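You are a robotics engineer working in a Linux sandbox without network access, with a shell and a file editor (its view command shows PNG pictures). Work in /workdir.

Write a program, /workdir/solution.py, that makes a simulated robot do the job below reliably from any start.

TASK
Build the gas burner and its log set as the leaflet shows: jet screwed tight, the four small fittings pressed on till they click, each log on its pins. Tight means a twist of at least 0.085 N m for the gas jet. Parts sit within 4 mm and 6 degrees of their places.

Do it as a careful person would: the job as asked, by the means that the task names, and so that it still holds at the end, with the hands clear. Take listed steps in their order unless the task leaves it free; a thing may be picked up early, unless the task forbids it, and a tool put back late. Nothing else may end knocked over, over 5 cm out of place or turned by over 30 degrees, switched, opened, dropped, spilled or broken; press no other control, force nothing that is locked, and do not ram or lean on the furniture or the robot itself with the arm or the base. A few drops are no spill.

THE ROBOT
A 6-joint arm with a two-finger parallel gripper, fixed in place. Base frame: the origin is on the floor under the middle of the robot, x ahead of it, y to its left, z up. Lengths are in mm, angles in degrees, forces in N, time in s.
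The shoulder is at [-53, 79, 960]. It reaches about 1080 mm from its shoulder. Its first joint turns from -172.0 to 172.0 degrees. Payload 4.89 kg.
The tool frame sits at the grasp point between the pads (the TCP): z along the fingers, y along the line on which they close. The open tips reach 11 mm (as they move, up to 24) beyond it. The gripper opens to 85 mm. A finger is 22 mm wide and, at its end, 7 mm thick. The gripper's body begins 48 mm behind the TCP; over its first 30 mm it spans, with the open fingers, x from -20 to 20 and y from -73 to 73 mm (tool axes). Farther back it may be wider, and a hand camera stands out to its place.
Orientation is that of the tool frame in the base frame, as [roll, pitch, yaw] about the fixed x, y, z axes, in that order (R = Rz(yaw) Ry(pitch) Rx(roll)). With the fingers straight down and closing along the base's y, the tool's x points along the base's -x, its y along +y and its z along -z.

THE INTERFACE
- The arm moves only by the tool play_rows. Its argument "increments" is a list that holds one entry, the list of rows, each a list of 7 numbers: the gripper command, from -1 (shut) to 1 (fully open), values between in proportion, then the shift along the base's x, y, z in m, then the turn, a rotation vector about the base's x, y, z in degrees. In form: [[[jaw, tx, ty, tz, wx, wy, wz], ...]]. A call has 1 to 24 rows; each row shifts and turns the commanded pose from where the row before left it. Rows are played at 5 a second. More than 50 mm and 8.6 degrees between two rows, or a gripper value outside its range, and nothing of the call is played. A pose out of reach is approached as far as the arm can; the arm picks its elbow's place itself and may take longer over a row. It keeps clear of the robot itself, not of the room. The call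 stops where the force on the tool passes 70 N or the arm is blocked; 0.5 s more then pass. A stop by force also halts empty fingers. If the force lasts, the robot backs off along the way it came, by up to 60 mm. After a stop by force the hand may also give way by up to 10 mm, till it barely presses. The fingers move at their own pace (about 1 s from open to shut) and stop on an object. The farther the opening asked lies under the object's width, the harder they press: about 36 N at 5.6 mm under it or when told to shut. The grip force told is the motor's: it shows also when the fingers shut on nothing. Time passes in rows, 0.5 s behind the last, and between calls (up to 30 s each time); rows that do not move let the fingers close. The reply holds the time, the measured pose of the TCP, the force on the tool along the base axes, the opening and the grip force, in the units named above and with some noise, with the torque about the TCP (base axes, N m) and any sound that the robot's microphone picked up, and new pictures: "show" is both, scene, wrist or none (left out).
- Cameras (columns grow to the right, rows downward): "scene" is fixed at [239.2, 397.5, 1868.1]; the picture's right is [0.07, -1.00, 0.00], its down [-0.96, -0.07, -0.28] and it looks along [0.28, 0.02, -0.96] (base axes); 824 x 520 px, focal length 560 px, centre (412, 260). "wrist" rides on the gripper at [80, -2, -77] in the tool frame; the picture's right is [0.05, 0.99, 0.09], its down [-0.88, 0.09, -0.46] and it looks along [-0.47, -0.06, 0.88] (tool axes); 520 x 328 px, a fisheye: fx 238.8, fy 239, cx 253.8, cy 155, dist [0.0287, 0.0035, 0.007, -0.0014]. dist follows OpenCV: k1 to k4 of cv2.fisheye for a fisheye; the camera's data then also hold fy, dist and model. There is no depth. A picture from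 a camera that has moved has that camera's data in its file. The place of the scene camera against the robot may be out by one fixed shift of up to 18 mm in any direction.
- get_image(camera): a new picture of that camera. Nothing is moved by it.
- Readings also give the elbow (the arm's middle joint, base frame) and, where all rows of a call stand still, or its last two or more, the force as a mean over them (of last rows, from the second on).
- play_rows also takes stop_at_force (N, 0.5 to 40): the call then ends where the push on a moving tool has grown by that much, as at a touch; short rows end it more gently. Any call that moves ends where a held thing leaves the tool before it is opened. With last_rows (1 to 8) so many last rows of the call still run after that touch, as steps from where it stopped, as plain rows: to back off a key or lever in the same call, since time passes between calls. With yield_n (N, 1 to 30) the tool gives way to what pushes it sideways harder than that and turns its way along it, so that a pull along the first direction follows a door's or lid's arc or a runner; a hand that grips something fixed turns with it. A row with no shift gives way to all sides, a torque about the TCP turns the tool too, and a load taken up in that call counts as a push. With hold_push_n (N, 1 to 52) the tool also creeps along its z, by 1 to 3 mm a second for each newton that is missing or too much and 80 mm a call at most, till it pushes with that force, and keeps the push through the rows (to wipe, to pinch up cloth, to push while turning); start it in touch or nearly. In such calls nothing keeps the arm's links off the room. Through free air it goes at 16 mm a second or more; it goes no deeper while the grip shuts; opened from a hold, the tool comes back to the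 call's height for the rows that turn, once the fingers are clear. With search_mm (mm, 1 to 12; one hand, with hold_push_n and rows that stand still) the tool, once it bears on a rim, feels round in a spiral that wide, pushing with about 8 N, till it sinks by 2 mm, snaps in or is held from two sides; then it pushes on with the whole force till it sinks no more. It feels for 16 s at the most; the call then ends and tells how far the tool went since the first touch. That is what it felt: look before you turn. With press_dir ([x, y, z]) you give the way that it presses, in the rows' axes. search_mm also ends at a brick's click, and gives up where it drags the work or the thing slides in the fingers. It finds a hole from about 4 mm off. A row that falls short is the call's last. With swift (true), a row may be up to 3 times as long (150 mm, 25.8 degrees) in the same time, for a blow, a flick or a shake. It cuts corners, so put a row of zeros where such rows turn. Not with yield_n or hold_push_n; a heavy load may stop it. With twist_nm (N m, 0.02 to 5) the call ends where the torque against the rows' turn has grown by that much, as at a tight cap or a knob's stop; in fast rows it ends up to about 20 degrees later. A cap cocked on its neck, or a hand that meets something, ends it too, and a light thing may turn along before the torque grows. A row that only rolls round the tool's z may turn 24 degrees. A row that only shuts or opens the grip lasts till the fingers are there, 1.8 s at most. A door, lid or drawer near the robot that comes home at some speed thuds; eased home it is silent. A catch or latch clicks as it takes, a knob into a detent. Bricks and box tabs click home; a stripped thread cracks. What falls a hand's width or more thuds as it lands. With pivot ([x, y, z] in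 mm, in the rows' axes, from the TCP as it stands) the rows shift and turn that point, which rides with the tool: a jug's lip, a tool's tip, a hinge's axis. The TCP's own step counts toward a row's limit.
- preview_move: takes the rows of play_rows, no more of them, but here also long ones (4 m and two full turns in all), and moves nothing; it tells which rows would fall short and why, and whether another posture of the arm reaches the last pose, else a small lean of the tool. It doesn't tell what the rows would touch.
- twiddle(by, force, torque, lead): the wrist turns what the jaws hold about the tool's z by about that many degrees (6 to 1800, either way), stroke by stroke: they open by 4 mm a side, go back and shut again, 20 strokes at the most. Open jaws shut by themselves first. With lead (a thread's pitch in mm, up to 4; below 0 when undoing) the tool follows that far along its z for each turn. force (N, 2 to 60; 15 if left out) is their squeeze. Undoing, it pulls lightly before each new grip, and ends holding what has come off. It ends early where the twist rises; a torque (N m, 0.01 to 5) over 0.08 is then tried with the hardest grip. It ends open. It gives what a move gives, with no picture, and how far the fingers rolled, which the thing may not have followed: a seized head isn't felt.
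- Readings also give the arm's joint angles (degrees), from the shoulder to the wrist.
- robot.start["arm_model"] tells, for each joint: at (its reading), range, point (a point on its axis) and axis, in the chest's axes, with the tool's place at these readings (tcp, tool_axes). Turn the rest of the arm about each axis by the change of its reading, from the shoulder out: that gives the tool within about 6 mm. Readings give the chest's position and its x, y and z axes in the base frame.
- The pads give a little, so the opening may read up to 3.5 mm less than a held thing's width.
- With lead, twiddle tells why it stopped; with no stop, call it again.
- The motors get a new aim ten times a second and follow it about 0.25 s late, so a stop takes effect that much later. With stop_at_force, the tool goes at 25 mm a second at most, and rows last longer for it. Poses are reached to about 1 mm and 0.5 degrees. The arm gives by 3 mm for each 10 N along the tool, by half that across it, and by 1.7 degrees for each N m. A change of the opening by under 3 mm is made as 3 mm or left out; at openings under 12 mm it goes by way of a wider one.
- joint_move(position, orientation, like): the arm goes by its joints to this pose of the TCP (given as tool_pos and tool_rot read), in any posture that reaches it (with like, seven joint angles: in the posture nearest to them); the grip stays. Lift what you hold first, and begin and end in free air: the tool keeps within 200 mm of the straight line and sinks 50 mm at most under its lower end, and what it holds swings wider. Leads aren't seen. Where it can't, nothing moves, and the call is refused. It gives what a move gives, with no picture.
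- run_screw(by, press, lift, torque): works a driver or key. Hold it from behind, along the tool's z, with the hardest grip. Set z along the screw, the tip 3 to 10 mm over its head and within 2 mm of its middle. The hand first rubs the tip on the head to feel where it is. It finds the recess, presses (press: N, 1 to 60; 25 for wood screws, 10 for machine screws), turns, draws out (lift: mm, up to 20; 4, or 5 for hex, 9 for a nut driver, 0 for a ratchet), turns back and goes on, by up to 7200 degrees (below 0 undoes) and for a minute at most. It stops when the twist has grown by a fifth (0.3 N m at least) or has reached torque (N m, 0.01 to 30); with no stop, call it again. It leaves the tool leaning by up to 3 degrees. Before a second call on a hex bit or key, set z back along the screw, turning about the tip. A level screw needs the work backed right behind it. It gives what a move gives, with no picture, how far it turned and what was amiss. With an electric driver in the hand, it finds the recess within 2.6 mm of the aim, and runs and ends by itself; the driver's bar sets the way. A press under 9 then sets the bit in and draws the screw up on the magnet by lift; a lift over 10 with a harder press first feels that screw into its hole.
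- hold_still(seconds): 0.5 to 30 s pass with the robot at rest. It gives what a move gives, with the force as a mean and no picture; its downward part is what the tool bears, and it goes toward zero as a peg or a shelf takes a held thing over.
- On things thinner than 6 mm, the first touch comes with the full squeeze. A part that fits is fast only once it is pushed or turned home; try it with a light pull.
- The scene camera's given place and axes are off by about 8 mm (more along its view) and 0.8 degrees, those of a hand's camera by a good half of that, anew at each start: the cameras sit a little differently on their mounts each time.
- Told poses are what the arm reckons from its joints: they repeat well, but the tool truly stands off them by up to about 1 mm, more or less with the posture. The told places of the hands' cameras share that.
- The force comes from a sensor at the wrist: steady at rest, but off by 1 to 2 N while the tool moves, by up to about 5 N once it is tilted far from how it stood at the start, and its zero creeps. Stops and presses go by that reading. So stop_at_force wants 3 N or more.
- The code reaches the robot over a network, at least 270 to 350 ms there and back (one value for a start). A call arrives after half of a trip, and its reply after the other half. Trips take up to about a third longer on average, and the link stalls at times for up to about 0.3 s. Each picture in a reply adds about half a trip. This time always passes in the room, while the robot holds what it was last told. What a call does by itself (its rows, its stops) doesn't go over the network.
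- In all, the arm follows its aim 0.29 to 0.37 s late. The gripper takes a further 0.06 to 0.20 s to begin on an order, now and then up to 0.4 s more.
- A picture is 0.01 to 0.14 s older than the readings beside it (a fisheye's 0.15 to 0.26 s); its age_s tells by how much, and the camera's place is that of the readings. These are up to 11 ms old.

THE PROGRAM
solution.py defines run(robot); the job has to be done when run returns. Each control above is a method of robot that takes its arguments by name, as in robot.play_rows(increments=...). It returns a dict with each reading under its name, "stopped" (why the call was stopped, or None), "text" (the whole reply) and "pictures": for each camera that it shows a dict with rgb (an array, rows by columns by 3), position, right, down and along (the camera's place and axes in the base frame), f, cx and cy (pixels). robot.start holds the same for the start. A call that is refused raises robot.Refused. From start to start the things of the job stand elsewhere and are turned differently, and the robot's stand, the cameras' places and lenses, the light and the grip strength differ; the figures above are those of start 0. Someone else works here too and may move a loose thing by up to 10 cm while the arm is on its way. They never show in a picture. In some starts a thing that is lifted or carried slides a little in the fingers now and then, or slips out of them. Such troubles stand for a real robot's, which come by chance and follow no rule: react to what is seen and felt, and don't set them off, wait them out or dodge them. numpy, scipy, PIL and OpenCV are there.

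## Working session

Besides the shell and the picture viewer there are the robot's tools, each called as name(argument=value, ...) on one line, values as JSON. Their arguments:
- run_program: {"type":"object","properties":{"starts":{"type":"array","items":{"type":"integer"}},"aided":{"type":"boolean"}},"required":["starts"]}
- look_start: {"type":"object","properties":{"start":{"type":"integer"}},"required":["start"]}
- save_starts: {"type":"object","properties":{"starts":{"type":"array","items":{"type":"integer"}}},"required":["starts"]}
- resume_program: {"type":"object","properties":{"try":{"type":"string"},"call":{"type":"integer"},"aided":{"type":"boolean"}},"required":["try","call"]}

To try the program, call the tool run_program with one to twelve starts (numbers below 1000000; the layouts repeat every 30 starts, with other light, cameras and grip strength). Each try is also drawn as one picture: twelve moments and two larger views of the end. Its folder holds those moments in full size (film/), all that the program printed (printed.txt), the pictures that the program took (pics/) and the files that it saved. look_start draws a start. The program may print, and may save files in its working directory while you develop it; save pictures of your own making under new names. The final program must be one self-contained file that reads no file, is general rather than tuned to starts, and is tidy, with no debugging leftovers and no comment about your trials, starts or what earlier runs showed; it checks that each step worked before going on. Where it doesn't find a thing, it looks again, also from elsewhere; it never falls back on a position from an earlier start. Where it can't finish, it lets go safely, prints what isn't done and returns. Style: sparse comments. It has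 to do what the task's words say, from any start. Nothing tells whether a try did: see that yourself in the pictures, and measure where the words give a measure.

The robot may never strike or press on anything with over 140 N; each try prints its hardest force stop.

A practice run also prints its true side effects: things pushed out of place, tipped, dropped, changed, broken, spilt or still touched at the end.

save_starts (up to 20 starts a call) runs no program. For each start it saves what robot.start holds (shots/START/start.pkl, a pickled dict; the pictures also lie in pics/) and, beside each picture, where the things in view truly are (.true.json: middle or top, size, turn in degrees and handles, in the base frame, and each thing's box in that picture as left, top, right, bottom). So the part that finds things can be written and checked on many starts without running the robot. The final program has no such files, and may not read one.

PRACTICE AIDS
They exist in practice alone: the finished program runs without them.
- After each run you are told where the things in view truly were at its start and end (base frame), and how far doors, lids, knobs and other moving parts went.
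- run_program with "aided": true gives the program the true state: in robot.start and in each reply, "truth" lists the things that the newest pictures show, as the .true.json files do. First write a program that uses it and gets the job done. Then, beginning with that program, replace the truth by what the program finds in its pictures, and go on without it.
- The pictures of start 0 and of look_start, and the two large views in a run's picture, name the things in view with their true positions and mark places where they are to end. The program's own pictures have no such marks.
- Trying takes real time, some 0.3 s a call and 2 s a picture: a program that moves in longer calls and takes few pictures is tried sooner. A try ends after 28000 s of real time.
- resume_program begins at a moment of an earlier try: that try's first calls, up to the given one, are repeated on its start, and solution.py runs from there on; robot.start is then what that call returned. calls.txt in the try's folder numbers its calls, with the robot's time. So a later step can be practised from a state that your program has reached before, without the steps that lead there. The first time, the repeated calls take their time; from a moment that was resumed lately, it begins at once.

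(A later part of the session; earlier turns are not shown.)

run_program(starts=[510,511,512,513,514,515,516,517,518,519,520,521])

```text
start 510: the program ran to its end; ended at 1017 s after 474 calls; force stops 0; side effects: none; picture: runs/074_start510/film.png
truly, at the start (base frame, mm): burner bar middle [358.0, 583.0, 753.0], turned 38.0 degrees; grate bar middle [644.0, 172.0, 777.0], turned -55.0 degrees; grate bar middle [684.0, 84.0, 777.0], turned 147.0 degrees; oak log middle [347.0, 880.0, 763.0], turned 57.0 degrees; ash log middle [300.0, 670.0, 763.0], turned -119.0 degrees; birch log middle [758.0, 82.0, 750.0], turned -135.0 degrees; charred log middle [733.0, 479.0, 750.0], turned 140.0 degrees; birch log middle [863.0, 312.0, 750.0], turned -46.0 degrees; gas jet middle [510.0, 183.0, 748.0], turned 144.0 degrees; pilot hood middle [882.0, 36.0, 747.0], turned 69.0 degrees; spark electrode middle [790.0, 294.0, 747.0], turned -168.0 degrees; flame sensor middle [486.0, 270.0, 745.0], turned -173.0 degrees; igniter button middle [564.0, 219.0, 749.0], turned -146.0 degrees; burner pan middle [541.0, 431.0, 763.0], turned -52.0 degrees; wooden rest middle [341.0, 561.0, 742.0], turned -49.0 degrees
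truly, at the end (base frame, mm): burner bar middle [553.0, 444.0, 783.0], turned -52.0 degrees; grate bar middle [506.0, 505.0, 793.0], turned -52.0 degrees; grate bar middle [604.0, 379.0, 793.0], turned 128.0 degrees; oak log middle [590.0, 470.0, 835.0], turned -52.0 degrees; ash log middle [519.0, 414.0, 835.0], turned 128.0 degrees; birch log middle [603.0, 380.0, 856.0], turned -167.0 degrees; charred log middle [555.0, 442.0, 856.0], turned -142.0 degrees; birch log middle [505.0, 504.0, 856.0], turned 63.0 degrees; pilot hood middle [421.0, 446.0, 776.0], turned 150.0 degrees; spark electrode middle [448.0, 410.0, 778.0], turned -81.0 degrees; flame sensor middle [476.0, 374.0, 780.0], turned -70.0 degrees; igniter button middle [540.0, 291.0, 769.0], turned 41.0 degrees; burner pan middle [541.0, 431.0, 763.0], turned -52.0 degrees; wooden rest middle [341.0, 561.0, 742.0], turned -49.0 degrees; leaflet middle [828.0, 665.0, 871.0], turned -56.0 degrees
gas jet: tightened with 0.37 N m
The burner and its log set are built.

start 511: the program ran to its end; ended at 1349 s after 586 calls; force stops 0; side effects: none; picture: runs/074_start511/film.png
truly, at the start (base frame, mm): burner bar middle [346.0, 677.0, 758.0], turned 65.0 degrees; grate bar middle [615.0, 312.0, 782.0], turned 75.0 degrees; grate bar middle [787.0, 270.0, 782.0], turned -78.0 degrees; oak log middle [353.0, 847.0, 767.0], turned 57.0 degrees; ash log middle [208.0, 892.0, 767.0], turned -166.0 degrees; birch log middle [846.0, 178.0, 755.0], turned -150.0 degrees; charred log middle [806.0, 478.0, 755.0], turned 167.0 degrees; birch log middle [943.0, 589.0, 755.0], turned 132.0 degrees; gas jet middle [683.0, 708.0, 752.0], turned 42.0 degrees; pilot hood middle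 [501.0, 388.0, 752.0], turned 146.0 degrees; spark electrode middle [469.0, 437.0, 751.0], turned 59.0 degrees; flame sensor middle [845.0, 363.0, 750.0], turned -1.0 degrees; igniter button middle [738.0, 445.0, 753.0], turned -125.0 degrees; wooden rest middle [355.0, 661.0, 747.0], turned -27.0 degrees
truly, at the end (base frame, mm): burner bar middle [578.0, 618.0, 788.0], turned -32.0 degrees; grate bar middle [512.0, 658.0, 798.0], turned -31.0 degrees; grate bar middle [648.0, 575.0, 798.0], turned -32.0 degrees; oak log middle [604.0, 656.0, 839.0], turned -31.0 degrees; ash log middle [557.0, 579.0, 839.0], turned -31.0 degrees; birch log middle [647.0, 576.0, 861.0], turned 34.0 degrees; charred log middle [581.0, 617.0, 861.0], turned -122.0 degrees; birch log middle [513.0, 659.0, 861.0], turned -97.0 degrees; pilot hood middle [454.0, 573.0, 781.0], turned 147.0 degrees; spark electrode middle [492.0, 549.0, 783.0], turned -75.0 degrees; flame sensor middle [530.0, 526.0, 785.0], turned -61.0 degrees; igniter button middle [620.0, 471.0, 773.0], turned 128.0 degrees; burner pan middle [571.0, 602.0, 768.0], turned -31.0 degrees; wooden rest middle [355.0, 661.0, 747.0], turned -27.0 degrees; leaflet middle [746.0, 864.0, 875.0], turned -34.0 degrees
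gas jet: tightened with 0.28 N m
The burner and its log set are built.

start 512: the program ran to its end; ended at 1063 s after 466 calls; force stops 0; side effects: none; picture: runs/074_start512/film.png
truly, at the start (base frame, mm): burner bar middle [621.0, -212.0, 745.0], turned -49.0 degrees; grate bar middle [278.0, -549.0, 770.0], turned -114.0 degrees; grate bar middle [167.0, -612.0, 770.0], turned -167.0 degrees; oak log middle [894.0, -83.0, 755.0], turned -26.0 degrees; ash log middle [738.0, -119.0, 755.0], turned 136.0 degrees; birch log middle [106.0, -766.0, 743.0], turned -167.0 degrees; charred log middle [472.0, -781.0, 743.0], turned -139.0 degrees; birch log middle [331.0, -725.0, 743.0], turned -135.0 degrees; gas jet middle [55.0, -673.0, 740.0], turned 7.0 degrees; pilot hood middle [279.0, -381.0, 739.0], turned 104.0 degrees; spark electrode middle [400.0, -631.0, 739.0], turned -2.0 degrees; flame sensor middle [285.0, -486.0, 738.0], turned 137.0 degrees; igniter button middle [495.0, -630.0, 741.0], turned -89.0 degrees; wooden rest middle [661.0, -229.0, 735.0], turned -152.0 degrees; burner pan middle [506.0, -397.0, 756.0], turned -133.0 degrees; leaflet middle [767.0, -570.0, 863.0], turned -123.0 degrees
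truly, at the end (base frame, mm): burner bar middle [521.0, -407.0, 776.0], turned -132.0 degrees; grate bar middle [574.0, -350.0, 786.0], turned 48.0 degrees; grate bar middle [466.0, -468.0, 786.0], turned -132.0 degrees; oak log middle [553.0, -440.0, 827.0], turned 48.0 degrees; ash log middle [487.0, -378.0, 827.0], turned -132.0 degrees; birch log middle [467.0, -467.0, 849.0], turned 112.0 degrees; charred log middle [520.0, -409.0, 849.0], turned 138.0 degrees; birch log middle [573.0, -351.0, 849.0], turned 163.0 degrees; pilot hood middle [500.0, -276.0, 769.0], turned 62.0 degrees; spark electrode middle [469.0, -309.0, 771.0], turned -177.0 degrees; flame sensor middle [439.0, -342.0, 773.0], turned 167.0 degrees; igniter button middle [368.0, -420.0, 761.0], turned 138.0 degrees; burner pan middle [506.0, -397.0, 756.0], turned -132.0 degrees; wooden rest middle [661.0, -229.0, 735.0], turned -152.0 degrees; leaflet middle [767.0, -570.0, 863.0], turned -123.0 degrees
gas jet: tightened with 0.32 N m
The burner and its log set are built.

start 513: the program ran to its end; ended at 1075 s after 486 calls; force stops 0; side effects: none; picture: runs/074_start513/film.png
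truly, at the start (base frame, mm): burner bar middle [587.0, 715.0, 746.0], turned 136.0 degrees; grate bar middle [857.0, 82.0, 776.0], turned 102.0 degrees; grate bar middle [654.0, 224.0, 776.0], turned -84.0 degrees; oak log middle [337.0, 744.0, 761.0], turned 54.0 degrees; ash log middle [200.0, 779.0, 761.0], turned 26.0 degrees; birch log middle [869.0, 460.0, 749.0], turned 151.0 degrees; charred log middle [784.0, 168.0, 749.0], turned 37.0 degrees; birch log middle [848.0, 369.0, 749.0], turned 121.0 degrees; gas jet middle [740.0, 273.0, 746.0], turned 74.0 degrees; pilot hood middle [492.0, 326.0, 746.0], turned 157.0 degrees; spark electrode middle [622.0, 299.0, 745.0], turned 151.0 degrees; flame sensor middle [751.0, 511.0, 744.0], turned 84.0 degrees; igniter button middle [693.0, 400.0, 747.0], turned 151.0 degrees
truly, at the end (base frame, mm): 
gas jet: tightened with 0.28 N m
The burner and its log set are built.

start 514: the program ran to its end; ended at 1203 s after 526 calls; force stops 0; side effects: none; picture: runs/074_start514/film.png
truly, at the start (base frame, mm): burner bar middle [254.0, 711.0, 748.0], turned 64.0 degrees; grate bar middle [676.0, 516.0, 772.0], turned -44.0 degrees; grate bar middle [650.0, 369.0, 772.0], turned -34.0 degrees; oak log middle [165.0, 747.0, 758.0], turned 59.0 degrees; ash log middle [-33.0, 827.0, 758.0], turned 174.0 degrees; birch log middle [820.0, 342.0, 745.0], turned -57.0 degrees; charred log middle [814.0, 648.0, 745.0], turned -135.0 degrees; birch log middle [644.0, 716.0, 745.0], turned 145.0 degrees; gas jet middle [402.0, 471.0, 743.0], turned 125.0 degrees; pilot hood middle [686.0, 279.0, 742.0], turned -31.0 degrees; spark electrode middle [751.0, 471.0, 742.0],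 turned 71.0 degrees; flame sensor middle [443.0, 777.0, 740.0], turned 38.0 degrees; igniter button middle [468.0, 386.0, 744.0], turned -63.0 degrees; burner pan middle [432.0, 622.0, 758.0], turned -30.0 degrees; wooden rest middle [245.0, 727.0, 737.0], turned -30.0 degrees
truly, at the end (base frame, mm): burner bar middle [438.0, 638.0, 778.0], turned -30.0 degrees; grate bar middle [371.0, 677.0, 788.0], turned -30.0 degrees; grate bar middle [510.0, 597.0, 788.0], turned 150.0 degrees; oak log middle [463.0, 676.0, 830.0], turned 150.0 degrees; ash log middle [418.0, 598.0, 830.0], turned -30.0 degrees; birch log middle [509.0, 597.0, 851.0], turned 35.0 degrees; charred log middle [441.0, 637.0, 851.0], turned 60.0 degrees; birch log middle [372.0, 677.0, 851.0], turned 85.0 degrees; pilot hood middle [315.0, 590.0, 771.0], turned -177.0 degrees; spark electrode middle [354.0, 568.0, 773.0], turned -43.0 degrees; flame sensor middle [393.0, 545.0, 775.0], turned -46.0 degrees; igniter button middle [483.0, 492.0, 764.0], turned 99.0 degrees; burner pan middle [432.0, 622.0, 758.0], turned -30.0 degrees; wooden rest middle [245.0, 727.0, 737.0], turned -30.0 degrees; leaflet middle [563.0, 960.0, 866.0], turned -33.0 degrees
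gas jet: tightened with 0.31 N m
The burner and its log set are built.

start 515: the program ran to its end; ended at 4122 s after 1489 calls; force stops 0; side effects: none; picture: runs/074_start515/film.png
truly, at the start (base frame, mm): burner bar middle [681.0, 19.0, 759.0], turned 146.0 degrees; grate bar middle [328.0, -330.0, 785.0], turned -114.0 degrees; grate bar middle [300.0, -400.0, 785.0], turned -124.0 degrees; oak log middle [783.0, 66.0, 771.0], turned -51.0 degrees; ash log middle [763.0, 196.0, 771.0], turned -38.0 degrees; birch log middle [357.0, -261.0, 758.0], turned -47.0 degrees; charred log middle [292.0, -538.0, 758.0], turned -74.0 degrees; birch log middle [457.0, -414.0, 758.0], turned 73.0 degrees; gas jet middle [183.0, -446.0, 756.0], turned 139.0 degrees; pilot hood middle [575.0, -569.0, 755.0], turned -44.0 degrees; spark electrode middle [446.0, -82.0, 755.0], turned -58.0 degrees; flame sensor middle [373.0, -476.0, 753.0], turned -141.0 degrees; igniter button middle [603.0, -410.0, 757.0], turned 127.0 degrees; burner pan middle [575.0, -167.0, 771.0], turned -126.0 degrees
truly, at the end (base frame, mm): burner bar middle [591.0, -175.0, 791.0], turned -126.0 degrees; grate bar middle [360.0, -251.0, 775.0], turned -143.0 degrees; grate bar middle [637.0, -112.0, 801.0], turned 54.0 degrees; oak log middle [783.0, 66.0, 771.0], turned -51.0 degrees; ash log middle [763.0, 196.0, 771.0], turned -38.0 degrees; birch log middle [376.0, -227.0, 758.0], turned -53.0 degrees; charred log middle [292.0, -538.0, 758.0], turned -74.0 degrees; birch log middle [457.0, -414.0, 758.0], turned 73.0 degrees; pilot hood middle [556.0, -47.0, 784.0], turned 124.0 degrees; spark electrode middle [529.0, -83.0, 786.0], turned -127.0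 degrees; flame sensor middle [502.0, -120.0, 788.0], turned -130.0 degrees; igniter button middle [441.0, -205.0, 777.0], turned 17.0 degrees; burner pan middle [575.0, -167.0, 771.0], turned -126.0 degrees
gas jet: tightened with 0.29 N m
pilot hood: the part slipped out of the fingers
grate bar: the part slipped out of the fingers
grate bar: the part slipped out of the fingers
grate bar: the grate bar is not to be seen
grate bar: the grate bar is not to be seen
grate bar: the grate bar is not to be seen
grate bar: the grate bar is not to be seen
grate bar: the grate bar is not to be seen
grate bar: the grate bar is not to be seen
Stopped: the grate bar could not be mounted. Not done: grate bar, ash log, oak log, birch log, birch log, charred log

start 516: the program ran to its end; ended at 1085 s after 473 calls; force stops 0; side effects: none; picture: runs/074_start516/film.png
truly, at the start (base frame, mm): burner bar middle [338.0, 650.0, 748.0], turned 48.0 degrees; grate bar middle [895.0, 381.0, 772.0], turned 71.0 degrees; grate bar middle [724.0, 294.0, 772.0], turned -118.0 degrees; oak log middle [334.0, 791.0, 757.0], turned 59.0 degrees; ash log middle [181.0, 862.0, 757.0], turned -104.0 degrees; birch log middle [923.0, 233.0, 745.0], turned 168.0 degrees; charred log middle [709.0, 199.0, 745.0], turned -13.0 degrees; birch log middle [743.0, 503.0, 745.0], turned -127.0 degrees; gas jet middle [594.0, 671.0, 742.0], turned -38.0 degrees; pilot hood middle [609.0, 315.0, 742.0], turned 151.0 degrees; spark electrode middle [579.0, 269.0, 741.0], turned 74.0 degrees; flame sensor middle [491.0, 290.0, 740.0], turned -85.0 degrees; igniter button middle [818.0, 160.0, 743.0], turned 97.0 degrees; burner pan middle [510.0, 532.0, 758.0], turned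 -39.0 degrees
truly, at the end (base frame, mm): burner bar middle [518.0, 547.0, 778.0], turned -39.0 degrees; grate bar middle [583.0, 496.0, 788.0], turned 141.0 degrees; grate bar middle [458.0, 596.0, 788.0], turned -39.0 degrees; oak log middle [548.0, 581.0, 829.0], turned 141.0 degrees; ash log middle [492.0, 511.0, 829.0], turned -39.0 degrees; birch log middle [582.0, 497.0, 851.0], turned -154.0 degrees; charred log middle [521.0, 546.0, 851.0], turned -129.0 degrees; birch log middle [458.0, 595.0, 851.0], turned -104.0 degrees; pilot hood middle [389.0, 518.0, 771.0], turned 139.0 degrees; spark electrode middle [424.0, 490.0, 773.0], turned -38.0 degrees; flame sensor middle [459.0, 461.0, 775.0], turned -69.0 degrees; igniter button middle [541.0, 396.0, 763.0], turned -167.0 degrees; burner pan middle [510.0, 532.0, 758.0], turned -39.0 degrees; wooden rest middle [346.0, 670.0, 737.0], turned -41.0 degrees; leaflet middle [750.0, 797.0, 865.0], turned -41.0 degrees
gas jet: tightened with 0.25 N m
The burner and its log set are built.

start 517: the program ran to its end; ended at 1101 s after 483 calls; force stops 0; side effects: none; picture: runs/074_start517/film.png
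truly, at the start (base frame, mm): burner bar middle [143.0, 701.0, 758.0], turned 56.0 degrees; grate bar middle [50.0, 926.0, 782.0], turned 159.0 degrees; grate bar middle [547.0, 395.0, 782.0], turned -25.0 degrees; oak log middle [58.0, 765.0, 768.0], turned 63.0 degrees; ash log middle [371.0, 397.0, 768.0], turned -39.0 degrees; birch log middle [810.0, 532.0, 755.0], turned 122.0 degrees; charred log middle [619.0, 299.0, 755.0], turned 32.0 degrees; birch log middle [695.0, 433.0, 755.0], turned 48.0 degrees; gas jet middle [497.0, 758.0, 753.0], turned -125.0 degrees; pilot hood middle [605.0, 514.0, 752.0], turned -140.0 degrees; spark electrode middle [722.0, 273.0, 752.0], turned -31.0 degrees; flame sensor middle [609.0, 367.0, 750.0], turned -85.0 degrees; igniter button middle [585.0, 633.0, 754.0], turned 140.0 degrees; burner pan middle [388.0, 612.0, 768.0], turned -43.0 degrees; wooden rest middle [135.0, 681.0, 747.0], turned -42.0 degrees
truly, at the end (base frame, mm): burner bar middle [398.0, 627.0, 788.0], turned -43.0 degrees; grate bar middle [459.0, 571.0, 798.0], turned -43.0 degrees; grate bar middle [342.0, 680.0, 798.0], turned -43.0 degrees; oak log middle [431.0, 658.0, 840.0], turned 137.0 degrees; ash log middle [370.0, 593.0, 840.0], turned -43.0 degrees; birch log middle [458.0, 571.0, 861.0], turned -158.0 degrees; charred log middle [401.0, 626.0, 861.0], turned 47.0 degrees; birch log middle [343.0, 680.0, 861.0], turned -108.0 degrees; pilot hood middle [267.0, 607.0, 781.0], turned -176.0 degrees; spark electrode middle [299.0, 577.0, 783.0], turned -42.0 degrees; flame sensor middle [332.0, 546.0, 785.0], turned -45.0 degrees; igniter button middle [409.0, 474.0, 774.0], turned 155.0 degrees; burner pan middle [388.0, 612.0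, 768.0], turned -43.0 degrees; wooden rest middle [135.0, 681.0, 747.0], turned -42.0 degrees; leaflet middle [651.0, 838.0, 876.0], turned -35.0 degrees
gas jet: tightened with 0.33 N m
The burner and its log set are built.

start 518: the program ran to its end; ended at 1189 s after 533 calls; force stops 0; side effects: none; picture: runs/074_start518/film.png
truly, at the start (base frame, mm): burner bar middle [147.0, 673.0, 754.0], turned 67.0 degrees; grate bar middle [527.0, 389.0, 777.0], turned -44.0 degrees; grate bar middle [638.0, 176.0, 777.0], turned 67.0 degrees; oak log middle [165.0, 870.0, 763.0], turned 49.0 degrees; ash log middle [27.0, 947.0, 763.0], turned -123.0 degrees; birch log middle [683.0, 288.0, 750.0], turned -69.0 degrees; charred log middle [642.0, 462.0, 750.0], turned -40.0 degrees; birch log middle [738.0, 539.0, 750.0], turned -179.0 degrees; gas jet middle [476.0, 470.0, 748.0], turned -128.0 degrees; pilot hood middle [383.0, 368.0, 747.0], turned 169.0 degrees; spark electrode middle [527.0, 628.0, 747.0], turned -169.0 degrees; flame sensor middle [549.0, 309.0, 746.0], turned 150.0 degrees; igniter button middle [419.0, 778.0, 749.0], turned -123.0 degrees; wooden rest middle [151.0, 703.0, 742.0], turned -39.0 degrees; burner pan middle [342.0, 594.0, 763.0], turned -38.0 degrees
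truly, at the end (base frame, mm): burner bar middle [350.0, 609.0, 784.0], turned -37.0 degrees; grate bar middle [289.0, 656.0, 793.0], turned -38.0 degrees; grate bar middle [416.0, 558.0, 793.0], turned 142.0 degrees; oak log middle [380.0, 642.0, 835.0], turned 142.0 degrees; ash log middle [325.0, 571.0, 835.0], turned -38.0 degrees; birch log middle [415.0, 559.0, 856.0], turned -153.0 degrees; charred log middle [352.0, 607.0, 856.0], turned -128.0 degrees; birch log middle [290.0, 655.0, 856.0], turned -103.0 degrees; pilot hood middle [221.0, 577.0, 777.0], turned -170.0 degrees; spark electrode middle [257.0, 550.0, 779.0], turned -68.0 degrees; flame sensor middle [293.0, 522.0, 781.0], turned -85.0 degrees; igniter button middle [376.0, 458.0, 769.0], turned -161.0 degrees; burner pan middle [342.0, 594.0, 763.0], turned -38.0 degrees; wooden rest middle [151.0, 703.0, 742.0], turned -39.0 degrees; leaflet middle [529.0, 889.0, 871.0], turned -36.0 degrees
gas jet: tightened with 0.35 N m
The burner and its log set are built.

start 519: the program ran to its end; ended at 1135 s after 478 calls; force stops 0; side effects: none; picture: runs/074_start519/film.png
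truly, at the start (base frame, mm): burner bar middle [634.0, -267.0, 763.0], turned 128.0 degrees; grate bar middle [250.0, -287.0, 787.0], turned 138.0 degrees; grate bar middle [192.0, -524.0, 787.0], turned -76.0 degrees; oak log middle [879.0, -64.0, 773.0], turned -66.0 degrees; ash log middle [676.0, -134.0, 773.0], turned -22.0 degrees; birch log middle [63.0, -568.0, 760.0], turned -35.0 degrees; charred log middle [444.0, -772.0, 760.0], turned 126.0 degrees; birch log middle [244.0, -737.0, 760.0], turned -30.0 degrees; gas jet middle [232.0, -406.0, 758.0], turned -159.0 degrees; pilot hood middle [168.0, -481.0, 757.0], turned -151.0 degrees; spark electrode middle [290.0, -619.0, 757.0], turned -32.0 degrees; flame sensor middle [119.0, -647.0, 755.0], turned 147.0 degrees; igniter button middle [396.0, -584.0, 759.0], turned -145.0 degrees; burner pan middle [445.0, -361.0, 773.0], turned -139.0 degrees; leaflet middle [735.0, -578.0, 881.0], turned -142.0 degrees
truly, at the end (base frame, mm): burner bar middle [459.0, -373.0, 793.0], turned -139.0 degrees; grate bar middle [518.0, -323.0, 803.0], turned -139.0 degrees; grate bar middle [396.0, -427.0, 803.0], turned 41.0 degrees; oak log middle [487.0, -409.0, 845.0], turned 41.0 degrees; ash log middle [428.0, -341.0, 845.0], turned 41.0 degrees; birch log middle [397.0, -427.0, 866.0], turned 105.0 degrees; charred log middle [458.0, -375.0, 866.0], turned 131.0 degrees; birch log middle [517.0, -324.0, 866.0], turned 156.0 degrees; pilot hood middle [453.0, -240.0, 786.0], turned 72.0 degrees; spark electrode middle [419.0, -270.0, 788.0], turned -154.0 degrees; flame sensor middle [385.0, -299.0, 790.0], turned -124.0 degrees; igniter button middle [305.0, -367.0, 779.0], turned 179.0 degrees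; burner pan middle [445.0, -361.0, 773.0], turned -139.0 degrees; wooden rest middle [617.0, -228.0, 752.0], turned -132.0 degrees; leaflet middle [735.0, -578.0, 881.0], turned -142.0 degrees
gas jet: tightened with 0.27 N m
The burner and its log set are built.

start 520: the program ran to its end; ended at 1450 s after 648 calls; force stops 0; side effects: none; picture: runs/074_start520/film.png
truly, at the start (base frame, mm): burner bar middle [370.0, 830.0, 757.0], turned 59.0 degrees; grate bar middle [623.0, 268.0, 780.0], turned 55.0 degrees; grate bar middle [632.0, 412.0, 780.0], turned -27.0 degrees; oak log middle [276.0, 836.0, 766.0], turned -114.0 degrees; ash log middle [142.0, 882.0, 766.0], turned -155.0 degrees; birch log middle [801.0, 265.0, 753.0], turned -115.0 degrees; charred log middle [746.0, 512.0, 753.0], turned 121.0 degrees; birch log middle [903.0, 524.0, 753.0], turned -53.0 degrees; gas jet middle [730.0, 700.0, 751.0], turned -30.0 degrees; pilot hood middle [628.0, 693.0, 750.0], turned -23.0 degrees; spark electrode middle [504.0, 371.0, 750.0], turned -83.0 degrees; flame sensor middle [350.0, 503.0, 749.0], turned -158.0 degrees; igniter button middle [453.0, 405.0, 752.0], turned -121.0 degrees
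truly, at the end (base frame, mm): burner bar middle [506.0, 632.0, 787.0], turned -53.0 degrees; grate bar middle [556.0, 565.0, 796.0], turned -54.0 degrees; grate bar middle [460.0, 693.0, 796.0], turned -53.0 degrees; oak log middle [545.0, 657.0, 838.0], turned 127.0 degrees; ash log middle [472.0, 602.0, 838.0], turned 127.0 degrees; birch log middle [555.0, 567.0, 859.0], turned 12.0 degrees; charred log middle [508.0, 629.0, 859.0], turned -143.0 degrees; birch log middle [460.0, 692.0, 859.0], turned 62.0 degrees; pilot hood middle [374.0, 635.0, 780.0], turned -54.0 degrees; spark electrode middle [401.0, 599.0, 782.0], turned -52.0 degrees; flame sensor middle [428.0, 563.0, 784.0], turned -67.0 degrees; igniter button middle [491.0, 479.0, 772.0], turned 157.0 degrees; burner pan middle [494.0, 619.0, 766.0], turned -53.0 degrees; wooden rest middle [358.0, 819.0, 745.0], turned -24.0 degrees; leaflet middle [756.0, 847.0, 874.0], turned -35.0 degrees
gas jet: tightened with 0.25 N m
charred log: the part slipped out of the fingers
charred log: the part slipped out of the fingers
The burner and its log set are built.

start 521: the program ran to its end; ended at 1116 s after 483 calls; force stops 0; side effects: none; picture: runs/074_start521/film.png
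truly, at the start (base frame, mm): burner bar middle [566.0, 397.0, 746.0], turned 29.0 degrees; grate bar middle [700.0, -93.0, 770.0], turned -60.0 degrees; grate bar middle [672.0, -183.0, 770.0], turned -53.0 degrees; oak log middle [598.0, 635.0, 756.0], turned -149.0 degrees; ash log middle [562.0, 505.0, 756.0], turned 28.0 degrees; birch log middle [998.0, -45.0, 743.0], turned -104.0 degrees; charred log middle [679.0, -309.0, 743.0], turned -44.0 degrees; birch log middle [849.0, -181.0, 743.0], turned -50.0 degrees; gas jet middle [795.0, 16.0, 741.0], turned 29.0 degrees; pilot hood middle [969.0, 118.0, 740.0], turned 106.0 degrees; spark electrode middle [678.0, -15.0, 740.0], turned 82.0 degrees; flame sensor middle [848.0, 105.0, 738.0], turned -37.0 degrees; igniter button middle [829.0, -9.0, 742.0], turned 117.0 degrees; wooden rest middle [597.0, 413.0, 735.0], turned -60.0 degrees
truly, at the end (base frame, mm): burner bar middle [664.0, 184.0, 776.0], turned -127.0 degrees; grate bar middle [711.0, 246.0, 786.0], turned -127.0 degrees; grate bar middle [615.0, 118.0, 786.0], turned -127.0 degrees; oak log middle [699.0, 155.0, 828.0], turned -127.0 degrees; ash log middle [627.0, 209.0, 828.0], turned 53.0 degrees; birch log middle [710.0, 245.0, 849.0], turned -12.0 degrees; charred log middle [664.0, 182.0, 849.0], turned -37.0 degrees; birch log middle [616.0, 119.0, 849.0], turned 118.0 degrees; pilot hood middle [631.0, 312.0, 769.0], turned 112.0 degrees; spark electrode middle [604.0, 276.0, 771.0], turned 149.0 degrees; flame sensor middle [576.0, 241.0, 773.0], turned 144.0 degrees; igniter button middle [513.0, 157.0, 762.0], turned -86.0 degrees; burner pan middle [649.0, 192.0, 756.0], turned -127.0 degrees; wooden rest middle [597.0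, 413.0, 735.0], turned -60.0 degrees; leaflet middle [940.0, 392.0, 864.0], turned -72.0 degrees
gas jet: tightened with 0.36 N m
The burner and its log set are built.
```

```bash
cd /workdir && md5sum solution.py && ls runs | tail -15 && ls runs/074_start515 runs/074_start515/pics | head -150 && cat runs/074_start515/printed.txt
```

```text
265a4b318199cf0a6543cd9050eac6de  solution.py
072_start470
072_start471
073_start471
074_start510
074_start511
074_start512
074_start513
074_start514
074_start515
074_start516
074_start517
074_start518
074_start519
074_start520
074_start521
runs/074_start515:
calls.txt
film
film.png
pics
printed.txt
solution.py

runs/074_start515/pics:
000_scene.json
000_scene.png
000_wrist.json
000_wrist.png
002_wrist.json
002_wrist.png
005_wrist.json
005_wrist.png
007_wrist.json
007_wrist.png
010_wrist.json
010_wrist.png
012_wrist.json
012_wrist.png
015_wrist.json
015_wrist.png
017_wrist.json
017_wrist.png
021_wrist.json
021_wrist.png
024_wrist.json
024_wrist.png
026_wrist.json
026_wrist.png
029_wrist.json
029_wrist.png
031_wrist.json
031_wrist.png
034_wrist.json
034_wrist.png
038_wrist.json
038_wrist.png
042_wrist.json
042_wrist.png
051_wrist.json
051_wrist.png
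055_wrist.json
055_wrist.png
086_wrist.json
086_wrist.png
088_wrist.json
088_wrist.png
091_wrist.json
091_wrist.png
095_wrist.json
095_wrist.png
099_wrist.json
099_wrist.png
1000_wrist.json
1000_wrist.png
1002_wrist.json
1002_wrist.png
1004_wrist.json
1004_wrist.png
1006_wrist.json
1006_wrist.png
1008_wrist.json
1008_wrist.png
1010_wrist.json
1010_wrist.png
1012_wrist.json
1012_wrist.png
1014_wrist.json
1014_wrist.png
1017_wrist.json
1017_wrist.png
1019_wrist.json
1019_wrist.png
1022_wrist.json
1022_wrist.png
1026_wrist.json
1026_wrist.png
1029_wrist.json
1029_wrist.png
1032_wrist.json
1032_wrist.png
1036_wrist.json
1036_wrist.png
1038_wrist.json
1038_wrist.png
1040_wrist.json
1040_wrist.png
1042_wrist.json
1042_wrist.png
1044_wrist.json
1044_wrist.png
1046_wrist.json
1046_wrist.png
1048_wrist.json
1048_wrist.png
1050_wrist.json
1050_wrist.png
1052_wrist.json
1052_wrist.png
1054_wrist.json
1054_wrist.png
1056_wrist.json
1056_wrist.png
1058_wrist.json
1058_wrist.png
105_wrist.json
105_wrist.png
1060_wrist.json
1060_wrist.png
1062_wrist.json
1062_wrist.png
1064_wrist.json
1064_wrist.png
1066_wrist.json
1066_wrist.png
1068_wrist.json
1068_wrist.png
1070_wrist.json
1070_wrist.png
1072_wrist.json
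1072_wrist.png
1074_wrist.json
1074_wrist.png
1076_wrist.json
1076_wrist.png
1079_wrist.json
1079_wrist.png
1081_wrist.json
1081_wrist.png
1084_wrist.json
1084_wrist.png
1089_wrist.json
1089_wrist.png
108_wrist.json
108_wrist.png
1092_wrist.json
1092_wrist.png
1095_wrist.json
1095_wrist.png
1098_wrist.json
1098_wrist.png
1100_wrist.json
1100_wrist.png
1102_wrist.json
1102_wrist.png
1104_wrist.json
gas jet: tightened with 0.29 N m
pilot hood: the part slipped out of the fingers
grate bar: the part slipped out of the fingers
grate bar: the part slipped out of the fingers
grate bar: the grate bar is not to be seen
grate bar: the grate bar is not to be seen
grate bar: the grate bar is not to be seen
grate bar: the grate bar is not to be seen
grate bar: the grate bar is not to be seen
grate bar: the grate bar is not to be seen
Stopped: the grate bar could not be mounted. Not done: grate bar, ash log, oak log, birch log, birch log, charred log
```

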